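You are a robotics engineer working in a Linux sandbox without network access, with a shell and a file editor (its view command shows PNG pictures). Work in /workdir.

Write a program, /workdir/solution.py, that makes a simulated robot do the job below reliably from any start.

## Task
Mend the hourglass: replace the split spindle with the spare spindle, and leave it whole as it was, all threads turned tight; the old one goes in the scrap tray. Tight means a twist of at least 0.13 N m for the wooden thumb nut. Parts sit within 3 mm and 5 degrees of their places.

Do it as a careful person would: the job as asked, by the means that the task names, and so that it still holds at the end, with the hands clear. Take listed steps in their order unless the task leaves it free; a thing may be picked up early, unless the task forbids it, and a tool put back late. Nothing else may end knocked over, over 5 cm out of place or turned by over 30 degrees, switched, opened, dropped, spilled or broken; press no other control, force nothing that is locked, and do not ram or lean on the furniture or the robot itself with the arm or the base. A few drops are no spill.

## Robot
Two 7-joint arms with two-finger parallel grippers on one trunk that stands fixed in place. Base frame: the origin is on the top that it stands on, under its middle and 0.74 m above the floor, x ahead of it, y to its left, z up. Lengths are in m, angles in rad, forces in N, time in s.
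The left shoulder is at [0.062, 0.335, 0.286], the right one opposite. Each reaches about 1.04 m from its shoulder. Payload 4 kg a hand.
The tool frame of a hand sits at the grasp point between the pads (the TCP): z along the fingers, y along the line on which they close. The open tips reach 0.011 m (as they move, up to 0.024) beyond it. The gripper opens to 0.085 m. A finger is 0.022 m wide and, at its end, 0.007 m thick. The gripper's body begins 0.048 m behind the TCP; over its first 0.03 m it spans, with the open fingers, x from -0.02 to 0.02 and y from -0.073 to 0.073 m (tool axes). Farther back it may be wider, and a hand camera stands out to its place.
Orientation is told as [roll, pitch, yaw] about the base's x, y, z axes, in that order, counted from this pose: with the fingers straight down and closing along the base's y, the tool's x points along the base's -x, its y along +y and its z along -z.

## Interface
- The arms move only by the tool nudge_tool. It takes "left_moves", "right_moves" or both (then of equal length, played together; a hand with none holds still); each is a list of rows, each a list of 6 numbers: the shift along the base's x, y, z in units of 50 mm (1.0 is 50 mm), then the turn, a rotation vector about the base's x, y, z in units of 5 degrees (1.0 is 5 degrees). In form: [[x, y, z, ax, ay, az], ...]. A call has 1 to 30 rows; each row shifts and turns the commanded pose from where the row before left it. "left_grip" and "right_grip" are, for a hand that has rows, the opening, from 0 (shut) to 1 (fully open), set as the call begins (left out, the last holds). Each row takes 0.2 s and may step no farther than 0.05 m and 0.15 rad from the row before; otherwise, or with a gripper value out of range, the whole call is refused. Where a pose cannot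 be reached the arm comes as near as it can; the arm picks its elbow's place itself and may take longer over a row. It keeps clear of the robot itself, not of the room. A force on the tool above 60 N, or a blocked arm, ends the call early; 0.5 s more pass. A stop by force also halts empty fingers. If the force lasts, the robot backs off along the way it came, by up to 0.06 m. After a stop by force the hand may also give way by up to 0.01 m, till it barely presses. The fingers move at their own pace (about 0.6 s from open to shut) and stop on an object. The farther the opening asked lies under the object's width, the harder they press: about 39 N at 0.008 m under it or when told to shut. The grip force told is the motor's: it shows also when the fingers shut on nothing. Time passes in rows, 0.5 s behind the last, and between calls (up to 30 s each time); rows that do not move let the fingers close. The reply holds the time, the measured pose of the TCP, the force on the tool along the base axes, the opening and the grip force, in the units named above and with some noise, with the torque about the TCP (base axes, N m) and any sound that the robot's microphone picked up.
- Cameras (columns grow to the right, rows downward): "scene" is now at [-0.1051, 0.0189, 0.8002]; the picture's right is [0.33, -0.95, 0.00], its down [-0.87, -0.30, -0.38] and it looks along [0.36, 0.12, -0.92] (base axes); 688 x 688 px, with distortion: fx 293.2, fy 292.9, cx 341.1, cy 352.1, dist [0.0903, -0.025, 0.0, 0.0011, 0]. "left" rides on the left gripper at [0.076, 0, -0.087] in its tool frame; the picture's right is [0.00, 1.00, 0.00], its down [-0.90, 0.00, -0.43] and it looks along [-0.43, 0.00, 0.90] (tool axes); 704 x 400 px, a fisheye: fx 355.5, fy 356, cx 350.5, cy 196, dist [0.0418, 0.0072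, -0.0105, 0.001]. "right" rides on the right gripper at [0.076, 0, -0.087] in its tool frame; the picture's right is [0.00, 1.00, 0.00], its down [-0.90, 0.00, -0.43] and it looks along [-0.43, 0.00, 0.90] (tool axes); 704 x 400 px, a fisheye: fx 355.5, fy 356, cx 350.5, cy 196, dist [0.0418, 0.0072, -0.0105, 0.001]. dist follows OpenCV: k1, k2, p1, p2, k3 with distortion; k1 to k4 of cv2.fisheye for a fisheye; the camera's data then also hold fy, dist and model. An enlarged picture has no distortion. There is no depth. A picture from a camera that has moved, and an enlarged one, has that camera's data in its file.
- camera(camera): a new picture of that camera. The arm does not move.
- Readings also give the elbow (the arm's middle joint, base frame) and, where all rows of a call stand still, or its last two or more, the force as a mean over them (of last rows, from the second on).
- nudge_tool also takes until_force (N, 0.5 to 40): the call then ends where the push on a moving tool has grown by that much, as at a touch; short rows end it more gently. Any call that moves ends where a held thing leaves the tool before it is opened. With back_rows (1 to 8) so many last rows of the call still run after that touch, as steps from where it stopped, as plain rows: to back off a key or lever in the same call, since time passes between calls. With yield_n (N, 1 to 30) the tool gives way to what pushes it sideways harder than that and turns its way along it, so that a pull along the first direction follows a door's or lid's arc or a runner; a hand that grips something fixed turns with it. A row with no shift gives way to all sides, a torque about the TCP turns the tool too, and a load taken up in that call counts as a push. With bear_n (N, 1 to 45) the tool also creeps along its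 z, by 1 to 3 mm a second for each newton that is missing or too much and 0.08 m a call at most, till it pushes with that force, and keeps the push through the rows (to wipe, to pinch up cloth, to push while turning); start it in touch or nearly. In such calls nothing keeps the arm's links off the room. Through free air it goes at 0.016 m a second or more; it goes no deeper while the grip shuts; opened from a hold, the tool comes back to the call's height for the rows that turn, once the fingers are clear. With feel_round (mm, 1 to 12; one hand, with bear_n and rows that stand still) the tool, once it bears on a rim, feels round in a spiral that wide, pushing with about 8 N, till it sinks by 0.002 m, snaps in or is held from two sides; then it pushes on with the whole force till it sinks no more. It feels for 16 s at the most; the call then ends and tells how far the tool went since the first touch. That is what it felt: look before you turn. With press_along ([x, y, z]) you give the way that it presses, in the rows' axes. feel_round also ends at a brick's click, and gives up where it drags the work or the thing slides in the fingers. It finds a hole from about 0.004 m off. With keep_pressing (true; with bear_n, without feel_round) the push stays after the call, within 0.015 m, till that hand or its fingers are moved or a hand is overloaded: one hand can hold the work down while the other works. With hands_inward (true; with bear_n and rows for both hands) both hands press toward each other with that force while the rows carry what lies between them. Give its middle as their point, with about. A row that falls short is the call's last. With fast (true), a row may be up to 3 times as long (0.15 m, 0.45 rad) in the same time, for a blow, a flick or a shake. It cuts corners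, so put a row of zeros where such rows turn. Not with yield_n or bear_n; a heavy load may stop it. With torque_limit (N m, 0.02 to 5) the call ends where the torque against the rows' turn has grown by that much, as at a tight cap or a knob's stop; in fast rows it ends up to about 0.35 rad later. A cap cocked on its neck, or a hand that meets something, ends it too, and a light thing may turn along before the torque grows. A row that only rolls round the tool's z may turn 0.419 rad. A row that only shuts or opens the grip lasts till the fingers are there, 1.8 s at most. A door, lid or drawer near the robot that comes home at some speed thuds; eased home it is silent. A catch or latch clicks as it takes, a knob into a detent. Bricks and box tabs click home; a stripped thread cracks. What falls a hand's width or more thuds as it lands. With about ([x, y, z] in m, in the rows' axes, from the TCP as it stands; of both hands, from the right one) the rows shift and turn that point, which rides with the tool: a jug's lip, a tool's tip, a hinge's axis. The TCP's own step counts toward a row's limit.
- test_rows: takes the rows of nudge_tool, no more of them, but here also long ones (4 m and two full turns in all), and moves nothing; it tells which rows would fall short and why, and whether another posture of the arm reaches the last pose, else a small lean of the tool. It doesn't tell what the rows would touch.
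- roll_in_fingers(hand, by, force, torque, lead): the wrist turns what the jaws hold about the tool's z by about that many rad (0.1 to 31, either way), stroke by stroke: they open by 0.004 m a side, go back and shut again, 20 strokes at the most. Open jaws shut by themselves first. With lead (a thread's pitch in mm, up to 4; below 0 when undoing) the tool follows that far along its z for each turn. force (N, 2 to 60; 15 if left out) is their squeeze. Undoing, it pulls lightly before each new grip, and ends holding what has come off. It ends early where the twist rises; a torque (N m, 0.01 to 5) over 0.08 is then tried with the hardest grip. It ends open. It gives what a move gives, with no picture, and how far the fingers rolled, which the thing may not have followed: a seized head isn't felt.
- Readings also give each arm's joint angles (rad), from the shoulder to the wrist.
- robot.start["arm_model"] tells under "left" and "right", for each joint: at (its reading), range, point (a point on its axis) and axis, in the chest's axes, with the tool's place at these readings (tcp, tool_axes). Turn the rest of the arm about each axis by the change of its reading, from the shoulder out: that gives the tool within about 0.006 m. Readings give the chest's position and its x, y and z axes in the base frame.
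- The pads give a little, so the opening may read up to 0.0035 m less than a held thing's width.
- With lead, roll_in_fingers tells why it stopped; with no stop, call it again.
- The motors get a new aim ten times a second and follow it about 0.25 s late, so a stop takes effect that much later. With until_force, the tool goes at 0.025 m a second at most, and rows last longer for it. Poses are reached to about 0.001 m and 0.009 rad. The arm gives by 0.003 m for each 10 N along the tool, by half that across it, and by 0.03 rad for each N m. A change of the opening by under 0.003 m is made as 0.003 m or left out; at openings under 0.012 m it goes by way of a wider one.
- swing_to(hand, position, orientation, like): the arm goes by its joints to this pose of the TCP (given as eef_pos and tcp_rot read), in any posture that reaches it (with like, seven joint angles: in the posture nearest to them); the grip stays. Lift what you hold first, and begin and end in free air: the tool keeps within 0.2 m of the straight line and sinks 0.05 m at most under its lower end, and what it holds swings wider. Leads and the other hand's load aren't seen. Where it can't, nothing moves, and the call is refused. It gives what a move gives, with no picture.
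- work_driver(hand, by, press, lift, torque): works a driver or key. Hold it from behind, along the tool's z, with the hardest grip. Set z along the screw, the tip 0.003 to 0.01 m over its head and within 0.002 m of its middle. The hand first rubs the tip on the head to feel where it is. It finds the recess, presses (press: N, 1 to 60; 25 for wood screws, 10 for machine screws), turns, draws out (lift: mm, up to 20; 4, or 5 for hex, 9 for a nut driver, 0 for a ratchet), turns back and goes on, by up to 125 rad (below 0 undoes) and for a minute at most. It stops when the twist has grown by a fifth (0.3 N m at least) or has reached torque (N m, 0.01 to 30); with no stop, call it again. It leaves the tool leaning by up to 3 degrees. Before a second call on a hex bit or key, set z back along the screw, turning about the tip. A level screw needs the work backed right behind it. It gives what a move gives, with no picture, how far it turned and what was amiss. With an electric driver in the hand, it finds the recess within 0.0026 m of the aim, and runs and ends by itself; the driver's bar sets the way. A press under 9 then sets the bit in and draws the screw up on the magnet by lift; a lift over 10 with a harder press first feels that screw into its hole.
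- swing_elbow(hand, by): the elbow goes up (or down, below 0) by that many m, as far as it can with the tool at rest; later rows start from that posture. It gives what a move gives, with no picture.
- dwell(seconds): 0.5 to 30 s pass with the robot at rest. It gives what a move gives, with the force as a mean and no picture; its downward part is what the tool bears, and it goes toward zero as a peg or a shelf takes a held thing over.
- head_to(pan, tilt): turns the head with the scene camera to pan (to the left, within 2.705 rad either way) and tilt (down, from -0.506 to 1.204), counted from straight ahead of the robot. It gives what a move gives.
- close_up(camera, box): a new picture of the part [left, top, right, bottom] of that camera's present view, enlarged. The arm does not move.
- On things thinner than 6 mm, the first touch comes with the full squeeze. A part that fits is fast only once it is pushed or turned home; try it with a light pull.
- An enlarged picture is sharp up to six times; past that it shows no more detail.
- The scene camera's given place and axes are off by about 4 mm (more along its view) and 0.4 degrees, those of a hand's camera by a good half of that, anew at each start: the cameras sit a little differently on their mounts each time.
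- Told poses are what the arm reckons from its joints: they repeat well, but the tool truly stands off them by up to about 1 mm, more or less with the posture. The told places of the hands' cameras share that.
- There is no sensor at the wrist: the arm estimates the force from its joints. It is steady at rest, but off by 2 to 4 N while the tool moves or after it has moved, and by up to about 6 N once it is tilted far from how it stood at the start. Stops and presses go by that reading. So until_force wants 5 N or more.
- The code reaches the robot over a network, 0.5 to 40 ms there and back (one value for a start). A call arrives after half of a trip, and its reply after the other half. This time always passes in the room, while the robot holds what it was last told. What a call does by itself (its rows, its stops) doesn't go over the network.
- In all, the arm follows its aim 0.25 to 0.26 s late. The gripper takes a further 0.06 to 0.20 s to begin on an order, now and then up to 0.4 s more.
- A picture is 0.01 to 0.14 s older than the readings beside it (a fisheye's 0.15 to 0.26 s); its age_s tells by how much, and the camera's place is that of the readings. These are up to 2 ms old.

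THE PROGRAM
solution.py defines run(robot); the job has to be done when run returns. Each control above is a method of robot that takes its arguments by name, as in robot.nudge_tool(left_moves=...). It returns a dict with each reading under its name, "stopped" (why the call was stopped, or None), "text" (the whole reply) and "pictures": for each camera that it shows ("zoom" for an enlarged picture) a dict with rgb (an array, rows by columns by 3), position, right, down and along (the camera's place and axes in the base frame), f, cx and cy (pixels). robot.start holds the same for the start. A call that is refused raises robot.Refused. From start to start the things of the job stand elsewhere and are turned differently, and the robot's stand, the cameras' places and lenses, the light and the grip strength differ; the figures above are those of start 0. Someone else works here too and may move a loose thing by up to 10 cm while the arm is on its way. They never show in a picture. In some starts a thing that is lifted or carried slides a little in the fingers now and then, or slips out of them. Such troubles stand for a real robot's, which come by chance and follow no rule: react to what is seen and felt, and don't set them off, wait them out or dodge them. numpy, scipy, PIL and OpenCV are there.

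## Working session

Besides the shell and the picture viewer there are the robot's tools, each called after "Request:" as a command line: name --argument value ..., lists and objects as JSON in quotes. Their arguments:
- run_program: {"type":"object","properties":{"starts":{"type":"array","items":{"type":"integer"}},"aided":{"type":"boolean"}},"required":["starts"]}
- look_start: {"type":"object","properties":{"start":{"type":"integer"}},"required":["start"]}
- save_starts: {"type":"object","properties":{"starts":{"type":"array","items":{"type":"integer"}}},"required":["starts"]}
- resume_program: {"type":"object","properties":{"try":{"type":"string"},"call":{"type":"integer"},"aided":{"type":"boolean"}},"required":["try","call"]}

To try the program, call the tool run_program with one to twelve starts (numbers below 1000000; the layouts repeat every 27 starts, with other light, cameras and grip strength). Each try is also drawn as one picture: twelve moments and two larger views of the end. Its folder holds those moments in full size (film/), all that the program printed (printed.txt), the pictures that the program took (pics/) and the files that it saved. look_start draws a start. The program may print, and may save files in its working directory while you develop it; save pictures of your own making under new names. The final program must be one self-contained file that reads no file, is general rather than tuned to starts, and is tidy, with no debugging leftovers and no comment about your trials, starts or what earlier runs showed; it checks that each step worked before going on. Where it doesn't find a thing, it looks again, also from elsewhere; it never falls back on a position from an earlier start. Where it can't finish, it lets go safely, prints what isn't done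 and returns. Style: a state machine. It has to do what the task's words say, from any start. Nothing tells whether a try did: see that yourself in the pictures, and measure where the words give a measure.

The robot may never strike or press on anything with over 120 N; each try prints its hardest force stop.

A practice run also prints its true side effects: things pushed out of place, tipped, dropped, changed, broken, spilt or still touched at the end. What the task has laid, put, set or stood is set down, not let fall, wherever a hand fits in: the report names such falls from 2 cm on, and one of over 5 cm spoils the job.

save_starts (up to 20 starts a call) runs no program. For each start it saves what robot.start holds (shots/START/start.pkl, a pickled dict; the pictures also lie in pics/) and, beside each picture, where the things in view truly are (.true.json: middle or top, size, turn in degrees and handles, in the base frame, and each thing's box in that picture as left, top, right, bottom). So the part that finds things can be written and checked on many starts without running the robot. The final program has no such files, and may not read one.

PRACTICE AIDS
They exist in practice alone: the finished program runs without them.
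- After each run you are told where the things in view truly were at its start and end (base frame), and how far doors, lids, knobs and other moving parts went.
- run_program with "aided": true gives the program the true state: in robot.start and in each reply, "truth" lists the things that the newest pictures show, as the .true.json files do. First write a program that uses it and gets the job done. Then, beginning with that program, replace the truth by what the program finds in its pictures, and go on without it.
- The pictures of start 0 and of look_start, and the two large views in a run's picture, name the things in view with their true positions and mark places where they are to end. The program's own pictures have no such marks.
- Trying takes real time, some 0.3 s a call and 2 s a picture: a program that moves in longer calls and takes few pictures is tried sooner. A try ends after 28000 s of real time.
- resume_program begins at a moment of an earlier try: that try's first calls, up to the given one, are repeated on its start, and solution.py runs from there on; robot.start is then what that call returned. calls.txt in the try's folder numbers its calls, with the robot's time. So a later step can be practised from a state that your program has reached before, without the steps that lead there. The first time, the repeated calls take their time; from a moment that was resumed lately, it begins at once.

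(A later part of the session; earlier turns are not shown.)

View /workdir/pics/ov0.png

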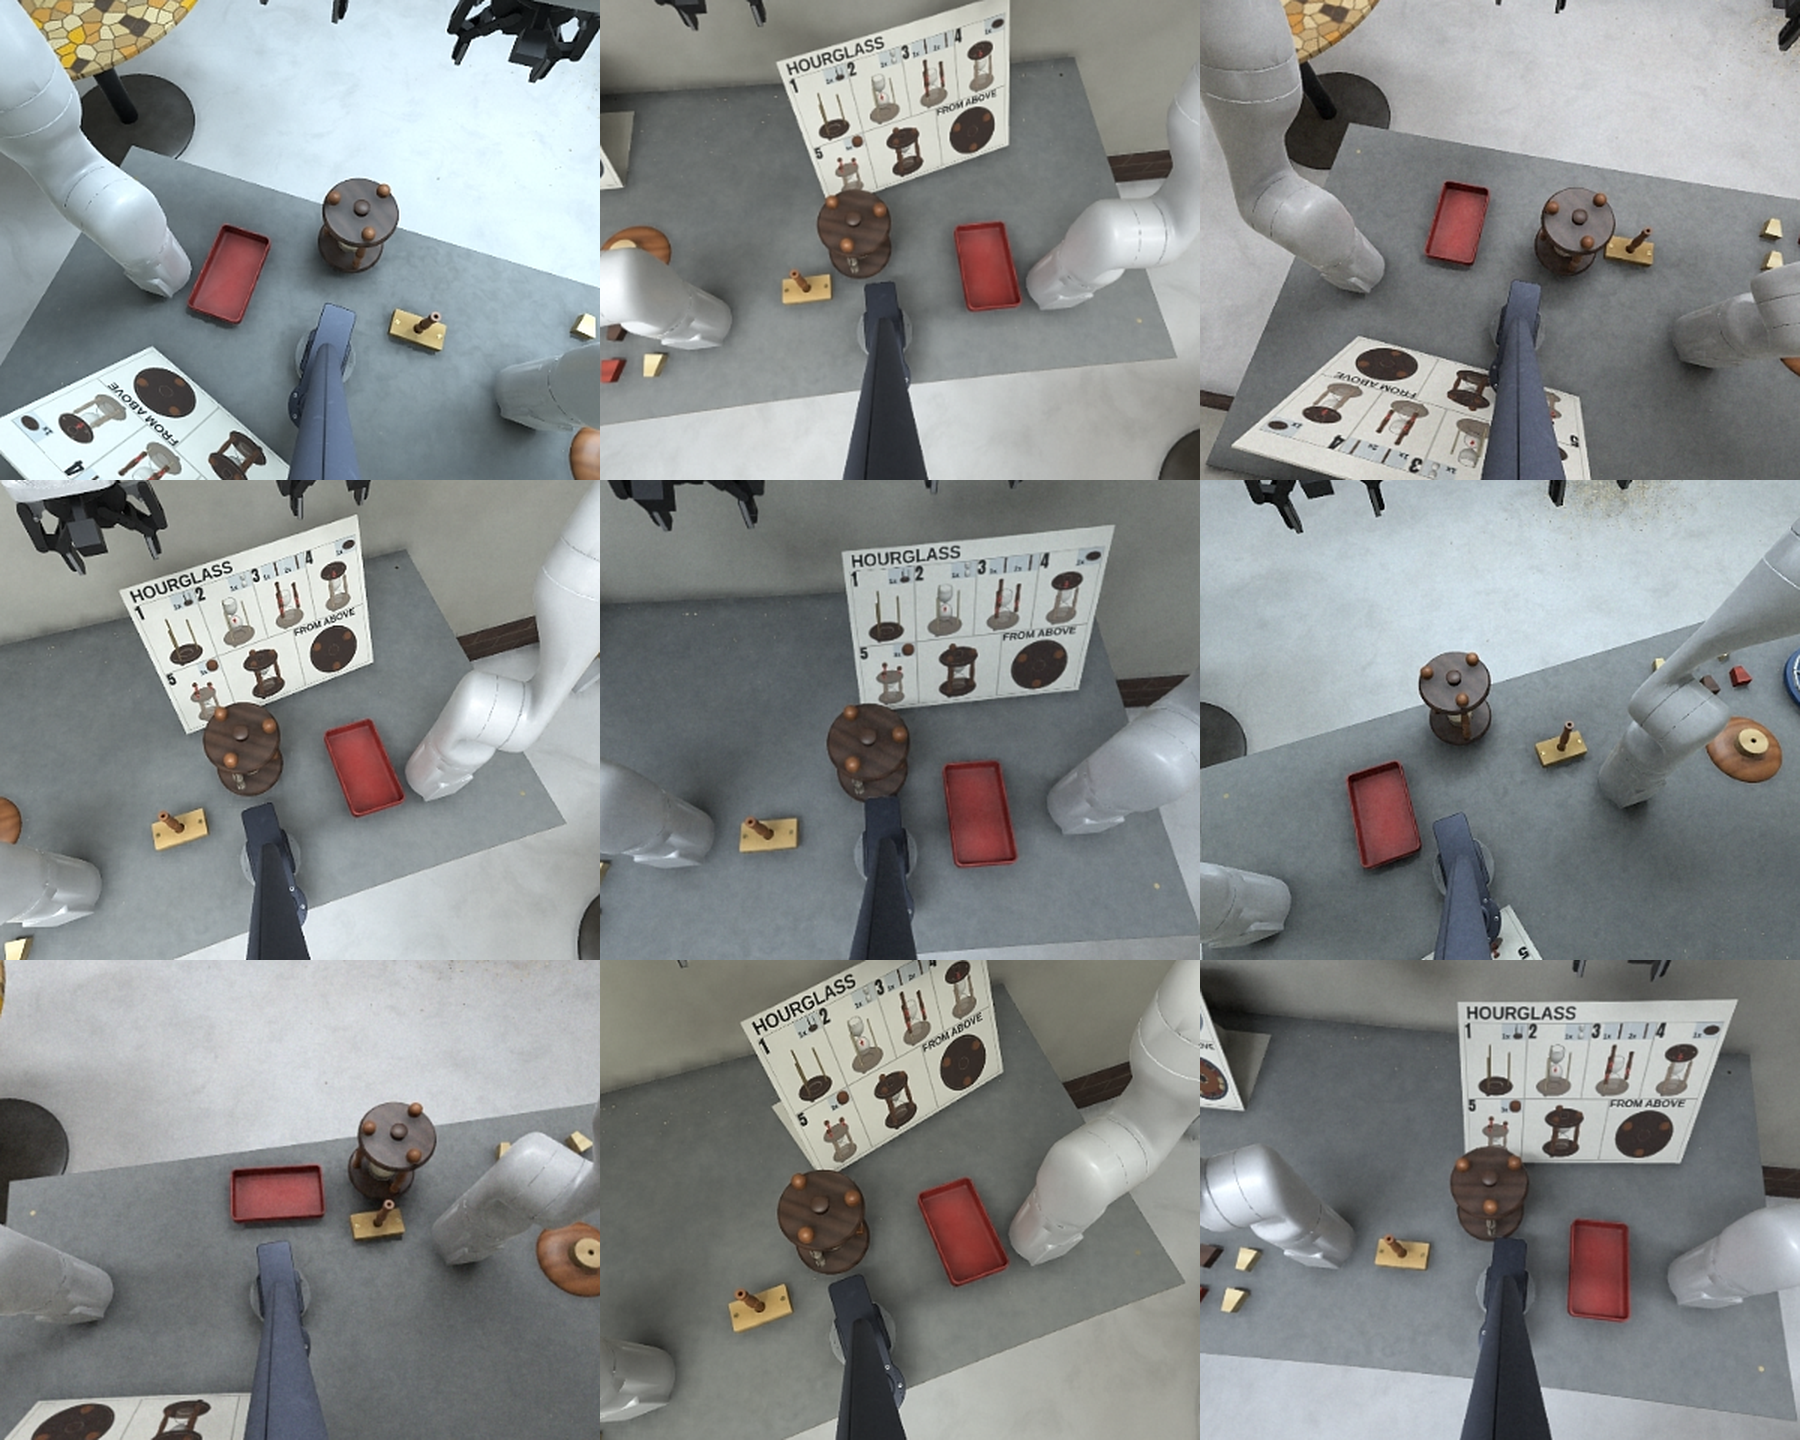

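View /workdir/pics/ov1.png

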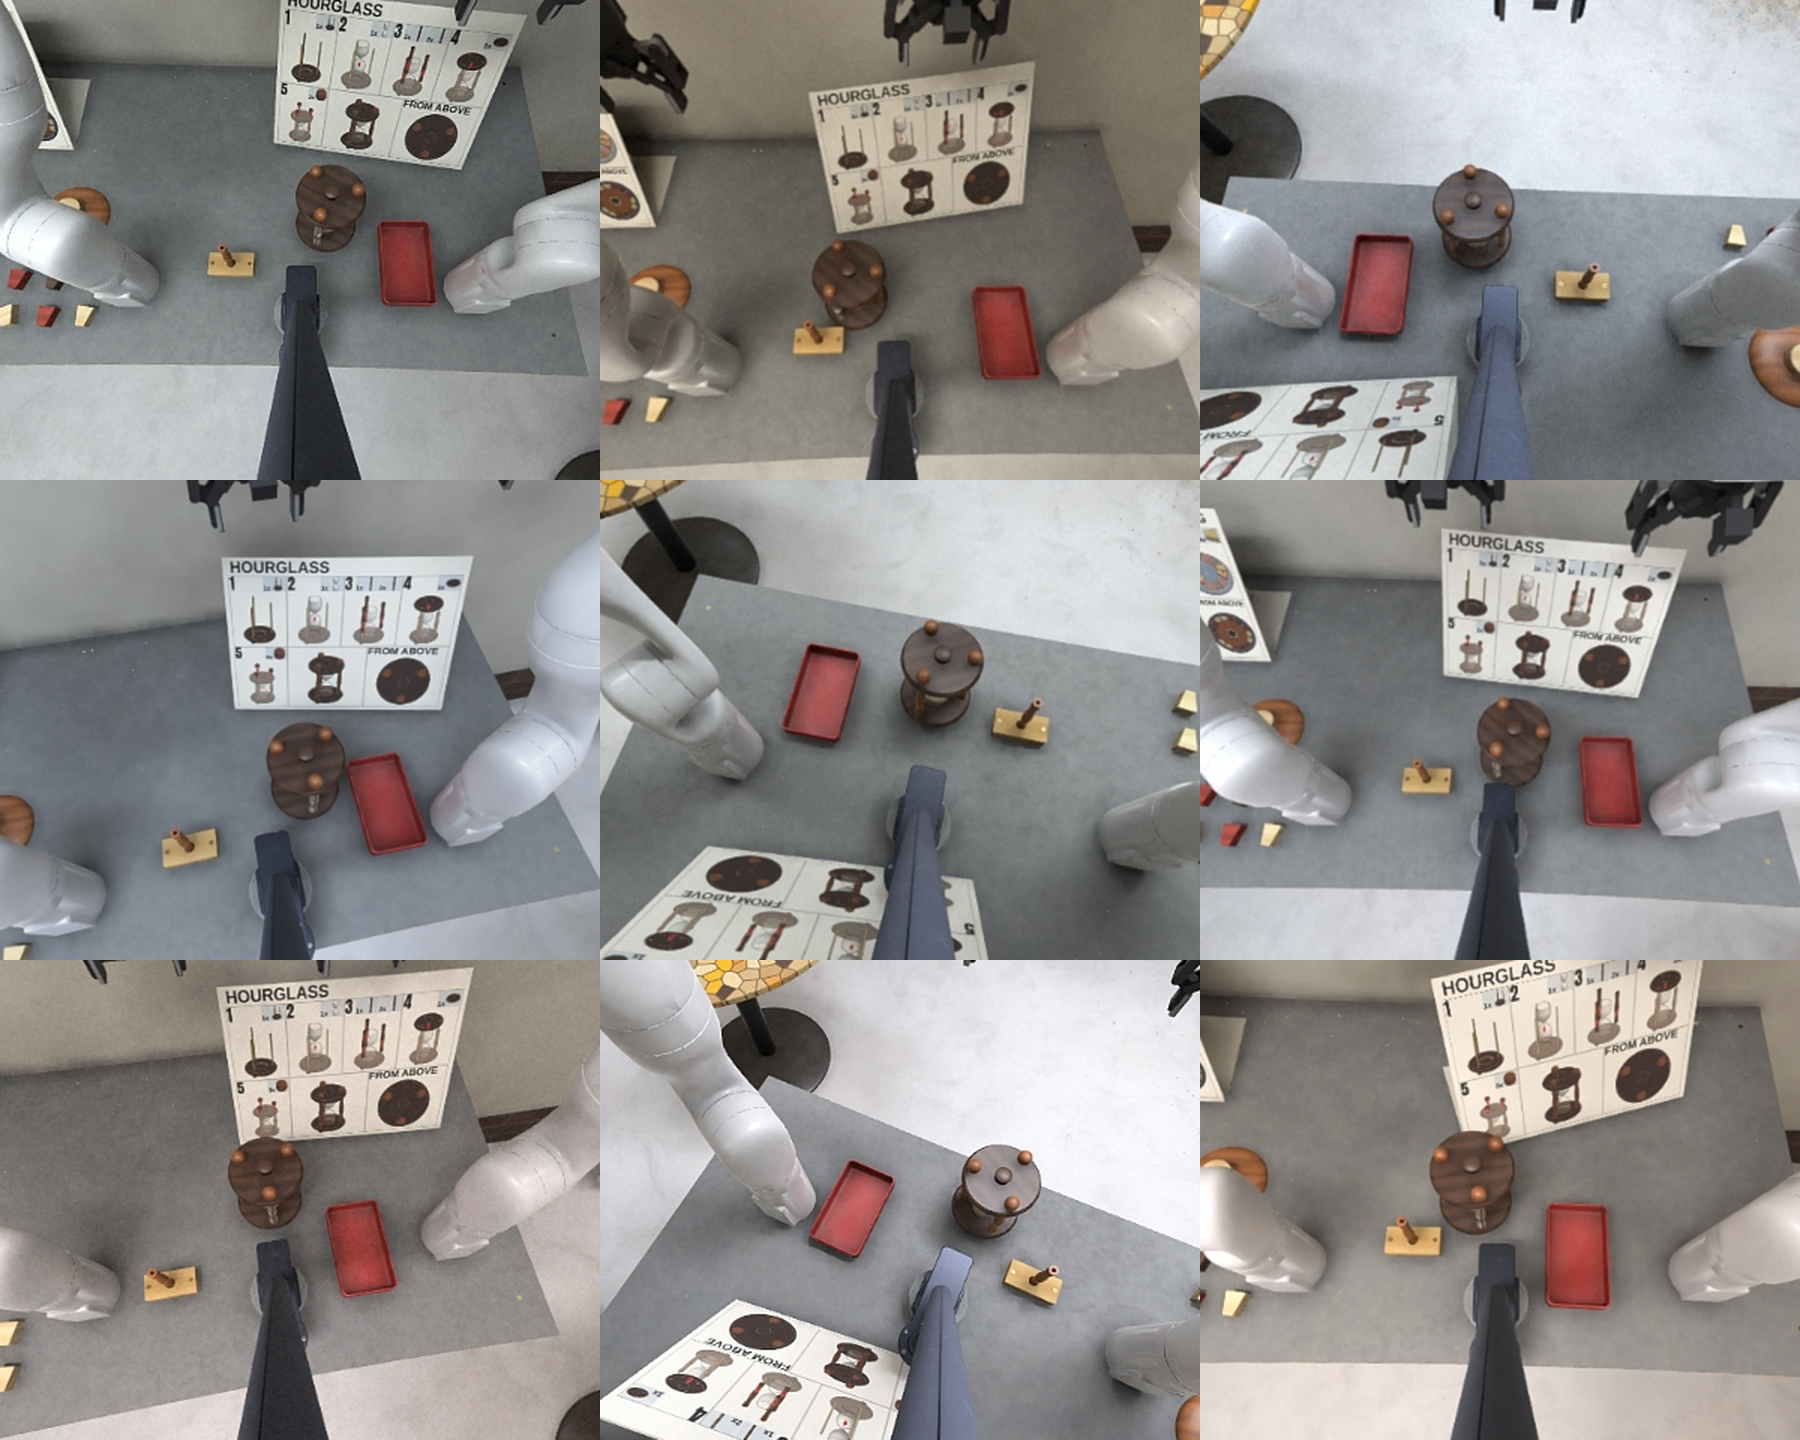

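View /workdir/pics/ov2.png

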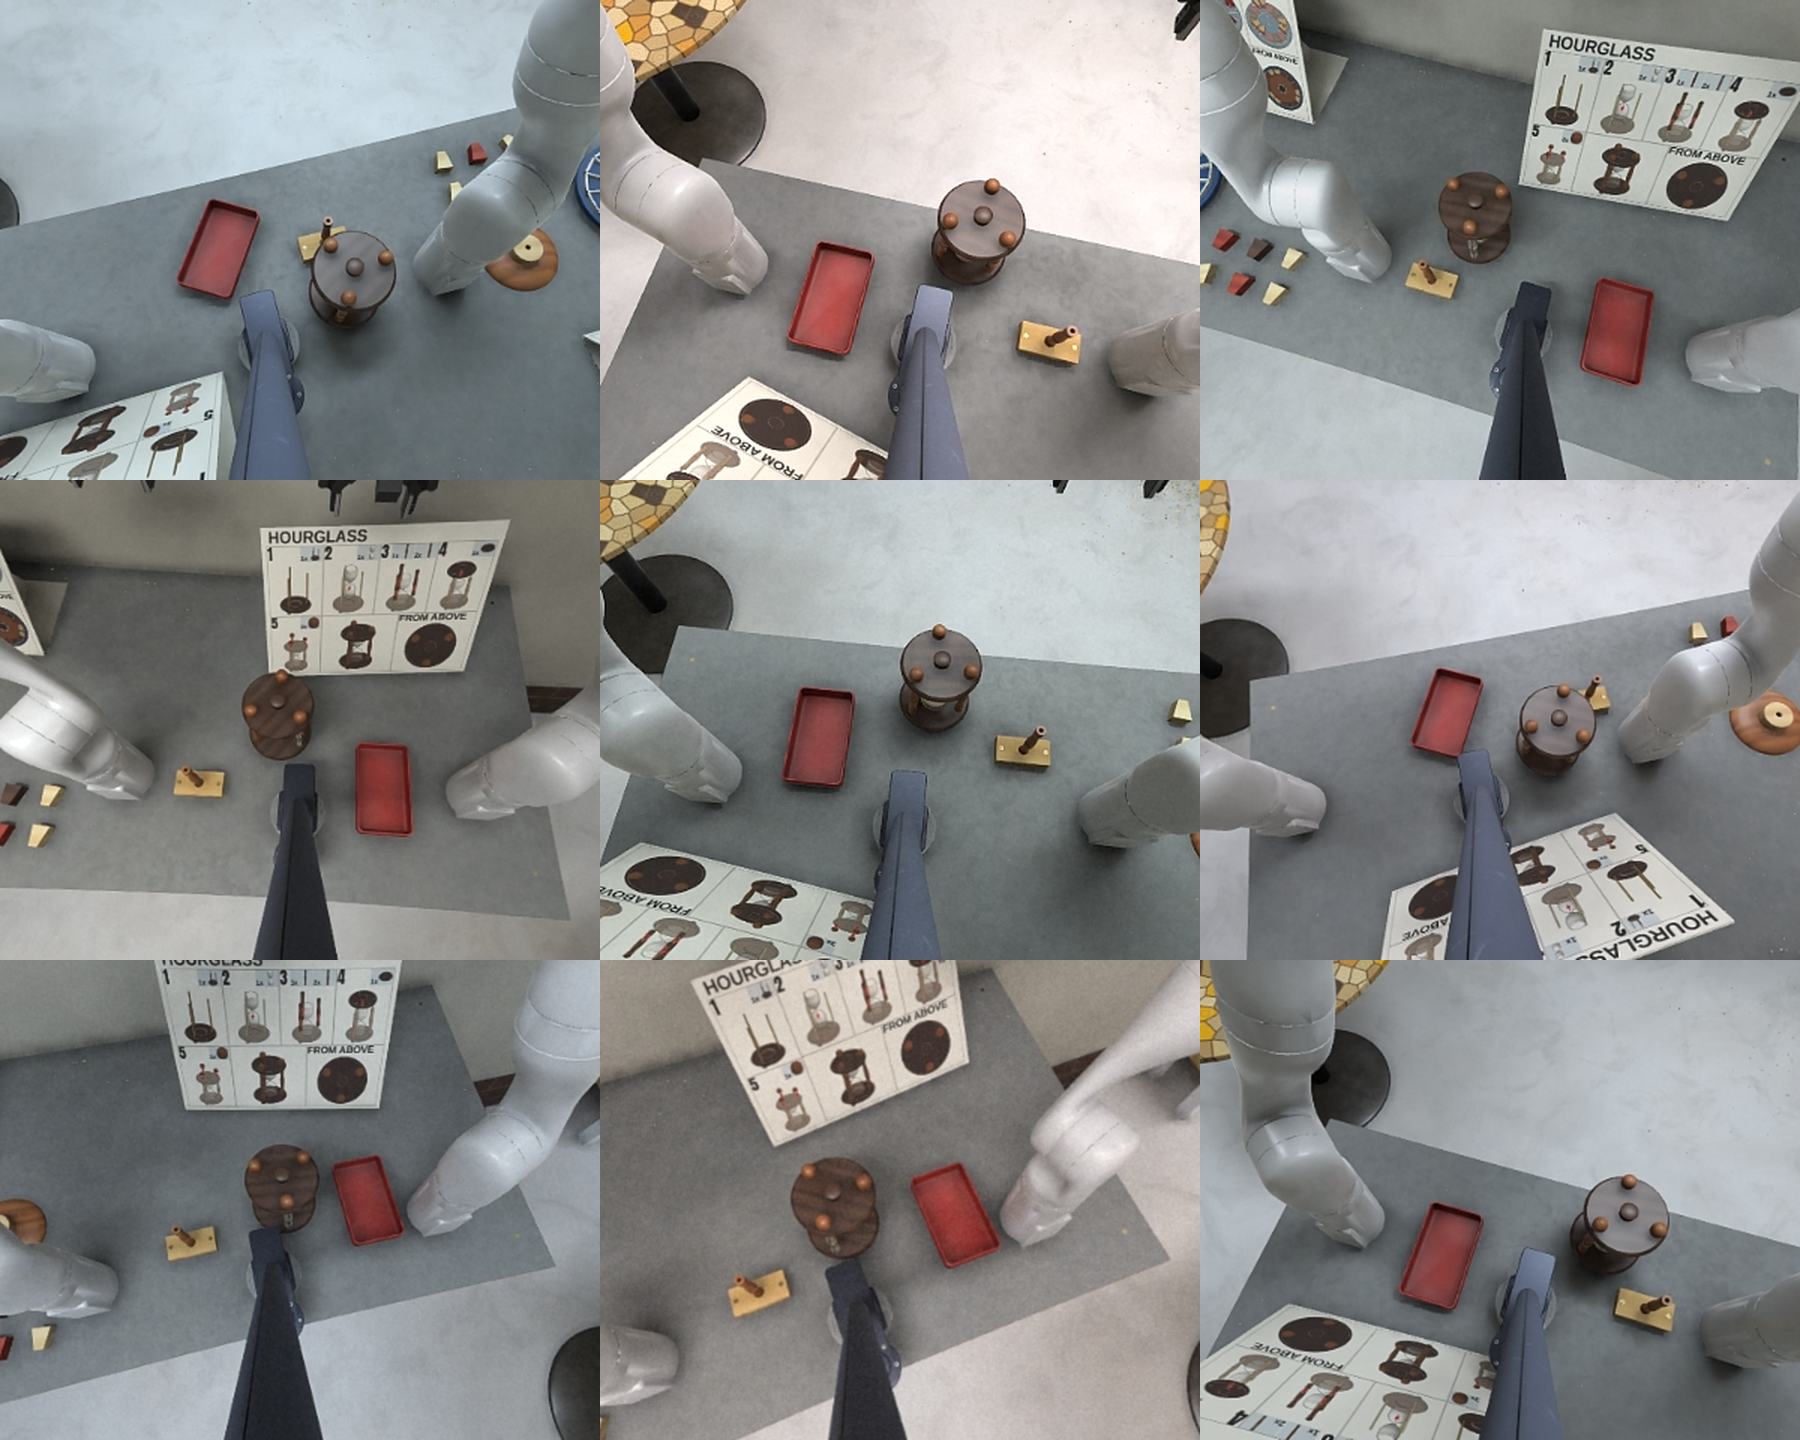

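```bash
cd /workdir; cat > solution.py <<'E'
import numpy as np, pickle
def proj(p,P):
    d=np.array(P)-p['position']
    x,y,z=d@p['right'],d@p['down'],d@p['along']
    x/=z;y/=z;r2=x*x+y*y;k=p['dist']
    s=1+k[0]*r2+k[1]*r2*r2
    return p['cx']+p['f']*x*s,p['cy']+p['fy']*y*s
def run(robot):
    st=robot.start
    print(type(st['truth']), st['truth'])
    p=st['pictures']['scene']
    T=st['truth']
    if isinstance(T,dict): T=T.get('things',T)
    for name,h in (('hourglass leaflet',85),('hourglass base',50),('spare spindle',40)):
        for t in T:
            if t['name']==name:
                u,v=proj(p,t['centre'])
                r=robot.close_up(camera='scene',box=[int(u-h),int(v-h),int(u+h),int(v+h)])
                print(r['text'])
                print({k:(v.shape if k=='rgb' else v) for k,v in r['pictures']['zoom'].items()})
                break
E
```

```text
(no output)
```

Request:
run_program --starts '[1]' --aided true

```text
start 1: the program ran to its end; ended at 0 s after 3 calls; force stops 0; side effects: none; picture: runs/004_start1/film.png
truly, at the start (base frame, m): hourglass base middle [0.169, 0.033, 0.086], turned -106.0 degrees; sand glass middle [0.169, 0.033, 0.087], turned -106.0 degrees; cherry spindle middle [0.18, -0.013, 0.087], turned -106.0 degrees; cherry spindle middle [0.202, 0.065, 0.087], turned -106.0 degrees; spare spindle middle [0.098, 0.14, 0.068], turned -90.0 degrees; hourglass top middle [0.169, 0.033, 0.162], turned -106.0 degrees; wooden thumb nut middle [0.18, -0.013, 0.173], turned -106.0 degrees; wooden thumb nut middle [0.202, 0.065, 0.173], turned -106.0 degrees; wooden thumb nut middle [0.123, 0.046, 0.173], turned -106.0 degrees; split spindle middle [0.123, 0.046, 0.087], turned -106.0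 degrees; scrap tray top [0.108, -0.21, 0.004], turned 0.0 degrees; hourglass leaflet middle [0.418, -0.086, 0.133], turned -75.0 degrees
truly, at the end (base frame, m): hourglass base middle [0.169, 0.033, 0.086], turned -106.0 degrees; sand glass middle [0.169, 0.033, 0.087], turned -106.0 degrees; cherry spindle middle [0.18, -0.013, 0.087], turned -106.0 degrees; cherry spindle middle [0.202, 0.065, 0.087], turned -106.0 degrees; spare spindle middle [0.098, 0.14, 0.068], turned -90.0 degrees; hourglass top middle [0.169, 0.033, 0.162], turned -106.0 degrees; wooden thumb nut middle [0.18, -0.013, 0.173], turned -106.0 degrees; wooden thumb nut middle [0.202, 0.065, 0.173], turned -106.0 degrees; wooden thumb nut middle [0.123, 0.046, 0.173], turned -106.0 degrees; split spindle middle [0.123, 0.046, 0.087], turned -106.0 degrees; scrap tray top [0.108, -0.21, 0.004], turned 0.0 degrees; hourglass leaflet middle [0.418, -0.086, 0.133], turned -75.0 degrees
p_z': [0.0, 0.171]}, {'name': 'sand glass', 'centre': [0.169, 0.033, 0.087], 'size': [0.052, 0.052, 0.127], 'yaw': -106.0, 'tilt': 0, 'foot_top_z': [0.023, 0.15]}, {'name': 'cherry spindle', 'centre': [0.18, -0.013, 0.087], 'size': [0.014, 0.015, 0.12], 'yaw': -106.0, 'tilt': 0, 'foot_top_z': [0.027, 0.147]}, {'name': 'cherry spindle', 'centre': [0.202, 0.065, 0.087], 'size': [0.014, 0.015, 0.12], 'yaw': -106.0, 'tilt': 0, 'foot_top_z': [0.027, 0.147]}, {'name': 'spare spindle', 'centre': [0.098, 0.14, 0.068], 'size': [0.014, 0.015, 0.12], 'yaw': -90.0, 'tilt': 0, 'foot_top_z': [0.008, 0.128]}, {'name': 'hourglass top', 'centre': [0.169, 0.033, 0.162], 'size': [0.123, 0.123, 0.031], 'yaw': -106.0, 'tilt': 0, 'foot_top_z': [0.147, 0.178]}, {'name': 'wooden thumb nut', 'centre': [0.18, -0.013, 0.173], 'size': [0.021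, 0.022, 0.022], 'yaw': -106.0, 'tilt': 0, 'foot_top_z': [0.162, 0.184]}, {'name': 'wooden thumb nut', 'centre': [0.202, 0.065, 0.173], 'size': [0.021, 0.022, 0.022], 'yaw': -106.0, 'tilt': 0, 'foot_top_z': [0.162, 0.184]}, {'name': 'wooden thumb nut', 'centre': [0.123, 0.046, 0.173], 'size': [0.021, 0.022, 0.022], 'yaw': -106.0, 'tilt': 0, 'foot_top_z': [0.162, 0.184]}, {'name': 'split spindle', 'centre': [0.123, 0.046, 0.087], 'size': [0.014, 0.015, 0.12], 'yaw': -106.0, 'tilt': 0, 'foot_top_z': [0.027, 0.147]}, {'name': 'scrap tray', 'top': [0.108, -0.21, 0.004], 'size': [0.164, 0.094], 'yaw': 0.0}, {'name': 'hourglass leaflet', 'centre': [0.418, -0.086, 0.133], 'size': [0.42, 0.193, 0.265], 'yaw': -75.0, 'tilt': 0, 'foot_top_z': [0.0, 0.265]}]
4.08 times; it has an f, cx and cy of its own
{'position': array([-0.1036, -0.0056,  0.7981]), 'right': array([-0.099 , -0.9951,  0.    ]), 'down': array([-0.9275,  0.0923, -0.3624]), 'along': array([ 0.3606, -0.0359, -0.932 ]), 'f': 1134.1, 'cx': 308.9, 'cy': 689.6, 'age_s': 0.035, 'rgb': (688, 688, 3)}
6.90 times; it has an f, cx and cy of its own
{'position': array([-0.1036, -0.0056,  0.7981]), 'right': array([-0.0991, -0.9951,  0.    ]), 'down': array([-0.9275,  0.0924, -0.3624]), 'along': array([ 0.3606, -0.0359, -0.932 ]), 'f': 1916.3, 'cx': 508.8, 'cy': 323.9, 'age_s': 0.032, 'rgb': (688, 688, 3)}
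8.65 times; it has an f, cx and cy of its own
{'position': array([-0.1036, -0.0056,  0.7981]), 'right': array([-0.0991, -0.9951,  0.    ]), 'down': array([-0.9274,  0.0924, -0.3624]), 'along': array([ 0.3606, -0.0359, -0.932 ]), 'f': 2402.8, 'cx': 875.7, 'cy': 52.8, 'age_s': 0.029, 'rgb': (688, 688, 3)}
```

```bash
cd /workdir; ls -R runs/004_start1; cat runs/004_start1/calls.txt; cat > mont.py <<'E'
import sys
from PIL import Image, ImageDraw
def mont(out,files,cols=3,w=600):
    ims=[Image.open(f).convert('RGB') for f in files]
    ims=[i.resize((w,int(i.height*w/i.width)),Image.LANCZOS) for i in ims]
    h=max(i.height for i in ims)
    rows=(len(ims)+cols-1)//cols
    m=Image.new('RGB',(cols*w,rows*h))
    d=ImageDraw.Draw(m)
    for k,i in enumerate(ims):
        m.paste(i,((k%cols)*w,(k//cols)*h))
        d.text(((k%cols)*w+3,(k//cols)*h+3),'/'.join(files[k].split('/')[-3:]),fill=(255,255,0))
    m.save(out)
if __name__=='__main__':
    mont(sys.argv[1],sys.argv[4:],int(sys.argv[2]),int(sys.argv[3]))
E
python3 mont.py pics/m.png 3 688 runs/004_start1/pics/*zoom*.png
```

```text
runs/004_start1:
calls.txt
film
film.png
pics
printed.txt
solution.py

runs/004_start1/film:
00_0s.png
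01_0s.png
02_0s.png
03_0s.png
04_0s.png
05_0s.png
06_0s.png
07_0s.png
08_0s.png
09_0s.png
10_0s.png
11_0s.png

runs/004_start1/pics:
000_left.json
000_left.png
000_right.json
000_right.png
000_scene.json
000_scene.png
001_zoom.json
001_zoom.png
002_zoom.json
002_zoom.png
003_zoom.json
003_zoom.png
1 0.0 s close_up
2 0.1 s close_up
3 0.1 s close_up
```

View /workdir/pics/m.png

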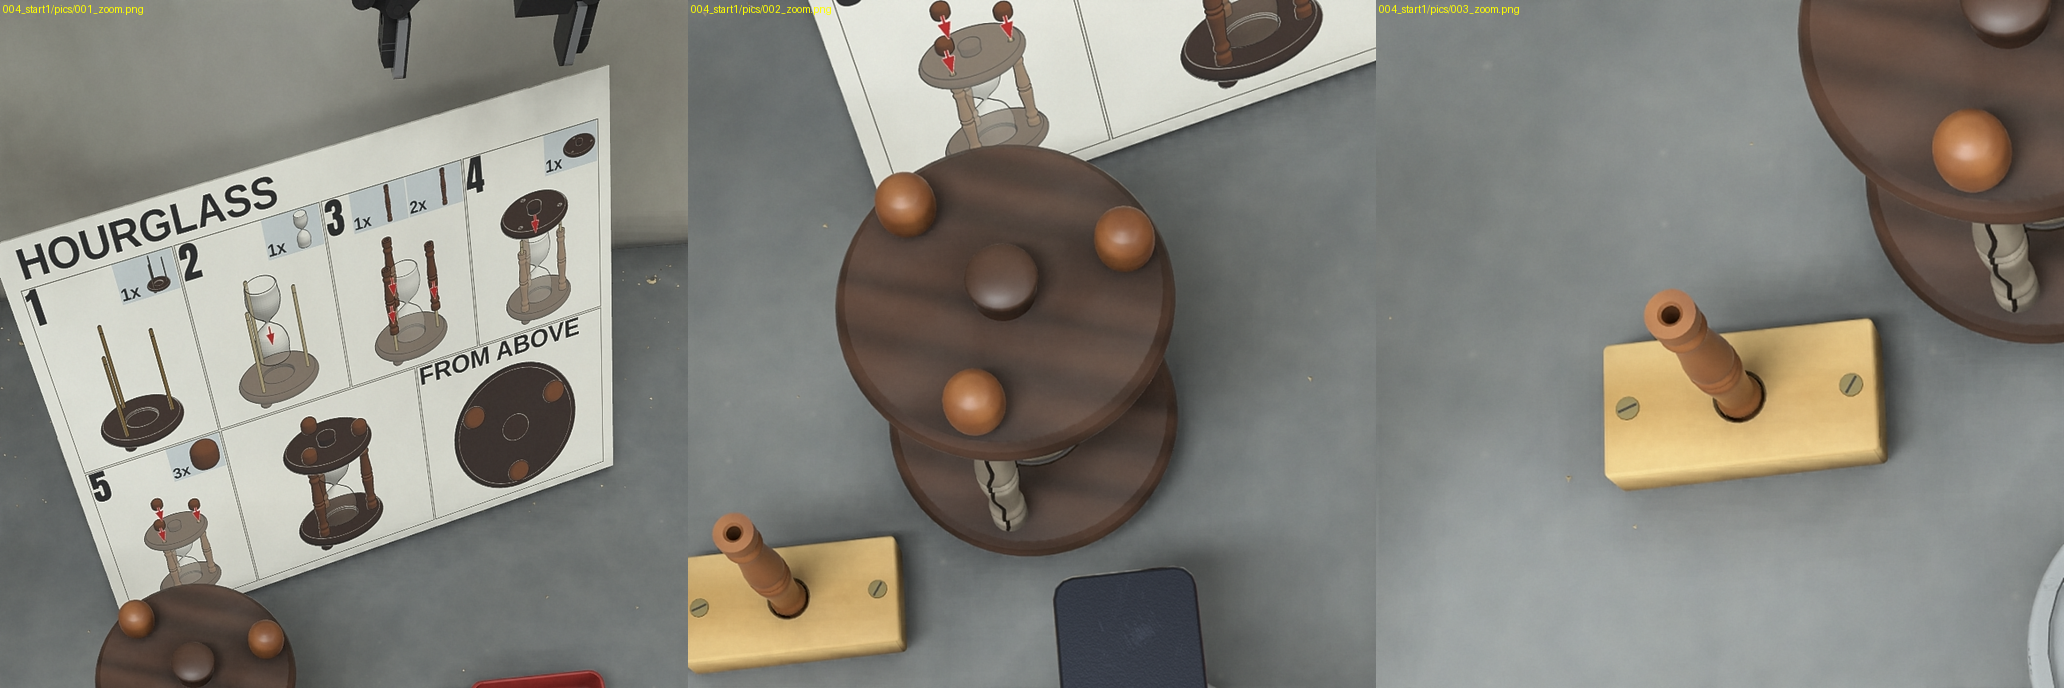

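View /workdir/runs/004_start1/film.png

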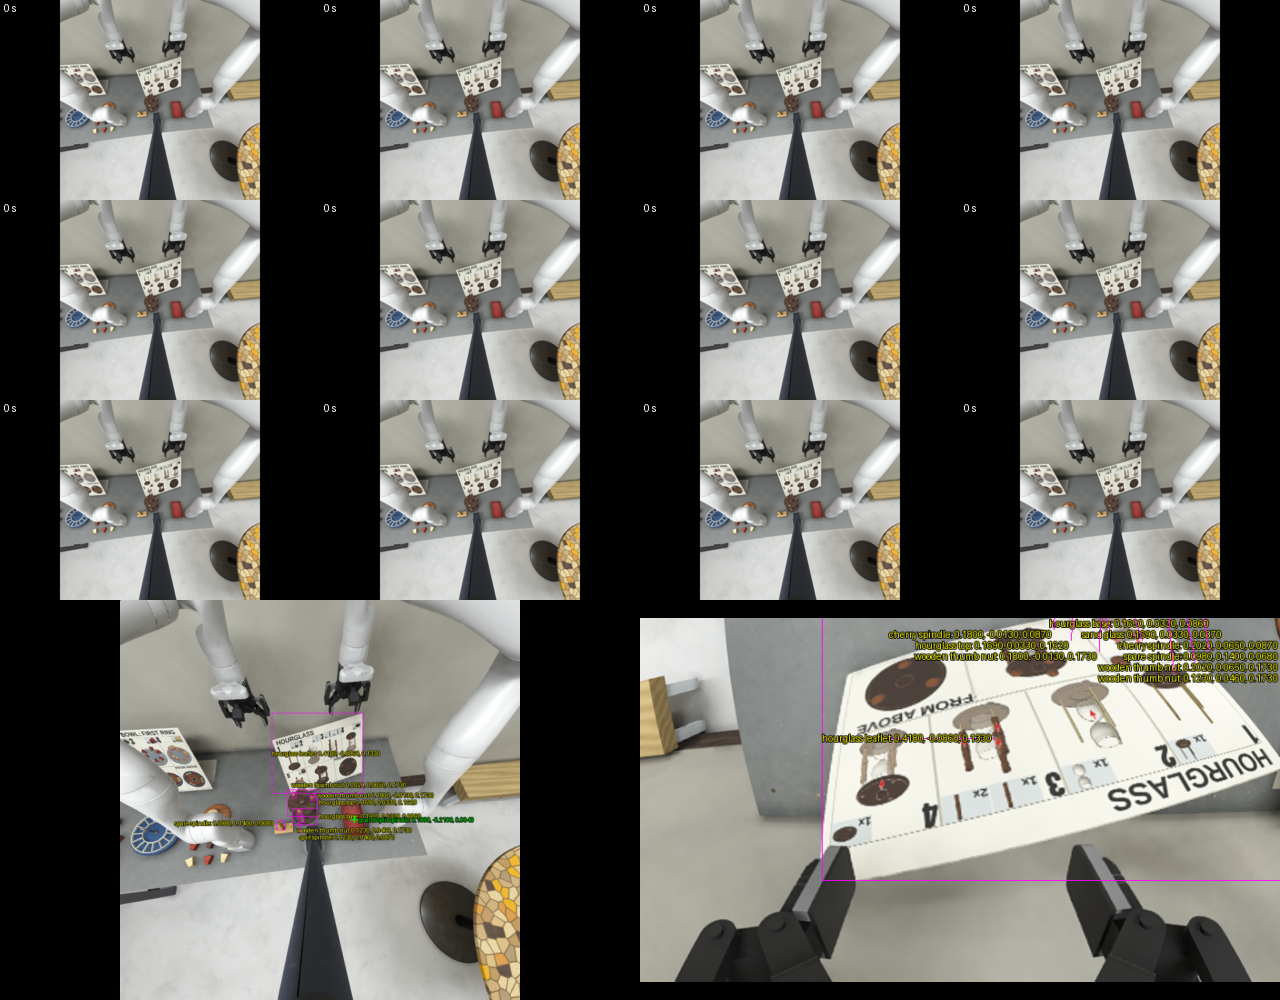

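```bash
cd /workdir; cat > lib0.py <<'E'
import numpy as np, pickle, cv2
from scipy.spatial.transform import Rotation as Rot
R0=np.diag([-1.,1,-1])
def rpy2R(r): return Rot.from_euler('xyz',r).as_matrix()@R0
def R2rpy(R): return Rot.from_matrix(R@R0).as_euler('xyz')
def down(yaw): return rpy2R([0,0,yaw])
def frame(z,x):
    z=np.array(z,float);z/=np.linalg.norm(z);x=np.array(x,float);x-=z*(x@z);x/=np.linalg.norm(x)
    return np.stack([x,np.cross(z,x),z],1)
class B:
    def __init__(s,robot):
        s.r=robot; s.last=robot.start; s.truth=robot.start.get('truth')
    def up(s,r):
        if 'left_eef_pos' in r: s.last=r
        if r.get('truth'): s.truth=r['truth']
        return r
    def pose(s,h): return np.array(s.last[h+'_eef_pos']),rpy2R(s.last[h+'_tcp_rot'])
    def rows(s,h,p,R,step=0.04,astep=0.12):
        p0,Ra=s.pose(h)
        if R is None: R=Ra
        d=np.array(p)-p0; rv=Rot.from_matrix(R@Ra.T).as_rotvec()
        n=max(1,int(np.ceil(max(np.linalg.norm(d)/step,np.linalg.norm(rv)/astep))))
        return [list(d/n/0.05)+list(np.degrees(rv)/n/5)]*n
    def go(s,h,p,R=None,grip=None,step=0.04,astep=0.12,**k):
        rows=s.rows(h,p,R,step,astep)
        while rows:
            a={h+'_moves':rows[:30]}; rows=rows[30:]
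            if grip is not None: a[h+'_grip']=grip
            r=s.up(s.r.nudge_tool(**a,**k))
            if r['stopped']: print('STOP',r['stopped']); break
        q,Q=s.pose(h)
        print(h,'go',np.round(p,4),'err',np.round((q-p)*1000,1),'ang',None if R is None else round(np.degrees(Rot.from_matrix(R@Q.T).magnitude()),2),'J',s.last[h+'_joint angles'],'F',s.last[h+'_ft_force'])
        return r
    def things(s,name): return [t for t in s.truth if t['name']==name]
E
cat > t.py <<'E'
def run(robot):
    b=B(robot)
    r=b.go('right',[0.45,-0.15,0.35],down(0))
    print(r['text']); print(r.keys(), r['pictures'].keys())
    R=frame([-1,0.2,-0.15],[0,0,1])
    print(robot.test_rows(right_moves=b.rows('right',[0.45,-0.05,0.1],R))['text'])
    try:
        r=b.up(robot.swing_to(hand='right',position=[0.45,-0.05,0.15],orientation=list(R2rpy(R))))
        print(r['text'])
    except robot.Refused as e: print('refused',e)
    robot.camera(camera='right')
    robot.close_up(camera='right',box=[200,0,500,170])
    robot.camera(camera='scene')
    b.go('left',[0.30,0.2,0.3],down(np.pi/2))
    robot.camera(camera='left')
    robot.camera(camera='right')
    robot.camera(camera='scene')
E
cat lib0.py t.py > solution.py
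```

```text
(no output)
```

Request:
run_program --starts '[0]' --aided true

```text
start 0: the program ran to its end; ended at 5 s after 10 calls; force stops 0; side effects: none; picture: runs/005_start0/film.png
truly, at the start (base frame, m): hourglass base middle [0.222, 0.016, 0.086], turned 58.0 degrees; sand glass middle [0.222, 0.016, 0.087], turned 58.0 degrees; cherry spindle middle [0.224, 0.063, 0.087], turned 58.0 degrees; cherry spindle middle [0.18, -0.006, 0.087], turned 58.0 degrees; spare spindle middle [0.102, -0.14, 0.068], turned 90.0 degrees; hourglass top middle [0.222, 0.016, 0.162], turned 58.0 degrees; wooden thumb nut middle [0.224, 0.063, 0.173], turned 58.0 degrees; wooden thumb nut middle [0.18, -0.006, 0.173], turned 58.0 degrees; wooden thumb nut middle [0.262, -0.009, 0.173], turned 58.0 degrees; split spindle middle [0.262, -0.009, 0.087], turned 58.0 degrees; scrap tray top [0.092, 0.21, 0.004], turned 180.0 degrees
truly, at the end (base frame, m): hourglass base middle [0.222, 0.016, 0.086], turned 58.0 degrees; sand glass middle [0.222, 0.016, 0.087], turned 58.0 degrees; cherry spindle middle [0.224, 0.063, 0.087], turned 58.0 degrees; cherry spindle middle [0.18, -0.006, 0.087], turned 58.0 degrees; spare spindle middle [0.102, -0.14, 0.068], turned 90.0 degrees; hourglass top middle [0.222, 0.016, 0.162], turned 58.0 degrees; wooden thumb nut middle [0.224, 0.063, 0.173], turned 58.0 degrees; wooden thumb nut middle [0.18, -0.006, 0.173], turned 58.0 degrees; wooden thumb nut middle [0.262, -0.009, 0.173], turned 58.0 degrees; split spindle middle [0.262, -0.009, 0.087], turned 58.0 degrees; scrap tray top [0.092, 0.21, 0.004], turned 180.0 degrees; scrap tray middle [0.092, 0.21, 0.015], turned 180.0 degrees
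right go [ 0.45 -0.15  0.35] err [-0.1  0.9  0.2] ang 0.11 J [0.246, 0.297, -0.26, 1.377, 0.075, 1.477, 2.641] F [0.6, 1.0, -0.2]
time_s: 1.9
left_eef_pos: [0.3391, 0.1627, 0.4151]
left_tcp_rot: [0.0, 0.0, -0.002]
left_ft_force: [0.0, 0.0, 0.0]
left_wrist_torque: [0.0, 0.0, -0.01]
left_finger_gap: 0.0851
left_gripper_force: 0.0
left_joint angles: [0.312, 0.035, -0.234, 1.478, 0.009, 1.628, 2.597]
left_elbow: [0.0741, 0.331, 0.706]
right_eef_pos: [0.4499, -0.1491, 0.3502]
right_tcp_rot: [0.0, 0.0, 0.002]
right_ft_force: [0.6, 1.0, -0.2]
right_wrist_torque: [-0.18, 0.04, 0.03]
right_finger_gap: 0.0851
right_gripper_force: 0.1
right_joint angles: [0.246, 0.297, -0.26, 1.377, 0.075, 1.477, 2.641]
right_elbow: [0.179, -0.306, 0.689]
right joints allow a turn about the tool's z of: [6.283, -0.524]
chest position: [-0.0001, 0.0001, 0.2856]
chest axes: [[1.0, 0.0, 0.0], [0.0, 1.0, 0.0], [0.0, 0.0, 1.0]]
head pan, tilt: [0.332, 1.176]
dict_keys(['stopped', 'text', 'time_s', 'left_eef_pos', 'left_tcp_rot', 'left_ft_force', 'left_wrist_torque', 'left_finger_gap', 'left_gripper_force', 'left_joint angles', 'left_elbow', 'right_eef_pos', 'right_tcp_rot', 'right_ft_force', 'right_wrist_torque', 'right_finger_gap', 'right_gripper_force', 'right_joint angles', 'right_elbow', "right joints allow a turn about the tool's z of", 'chest position', 'chest axes', 'head pan, tilt', 'truth', 'pictures']) dict_keys([])
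right hand would fall short: row 9, 10, 11, 12 (row 9: joint 6 at its end (1 is at the shoulder); short by 0.009 m and 0.052 rad; no clear posture reaches the last pose from here; it does with the tool turned by [0.07, -0.017, -0.524] rad about the base axes)
refused it found no way there; nothing moved
left go [0.3 0.2 0.3] err [0.3 0.4 0.5] ang 0.38 J [0.246, -0.056, -0.227, 1.934, -0.014, 1.265, 1.1] F [1.4, 0.6, 0.9]
```

```bash
cd /workdir; ls runs/005_start0/pics; python3 mont.py pics/m.png 2 704 $(ls runs/005_start0/pics/*.png | grep -v 000_)
```

```text
000_left.json
000_left.png
000_right.json
000_right.png
000_scene.json
000_scene.png
004_right.json
004_right.png
005_zoom.json
005_zoom.png
006_scene.json
006_scene.png
008_left.json
008_left.png
009_right.json
009_right.png
010_scene.json
010_scene.png
```

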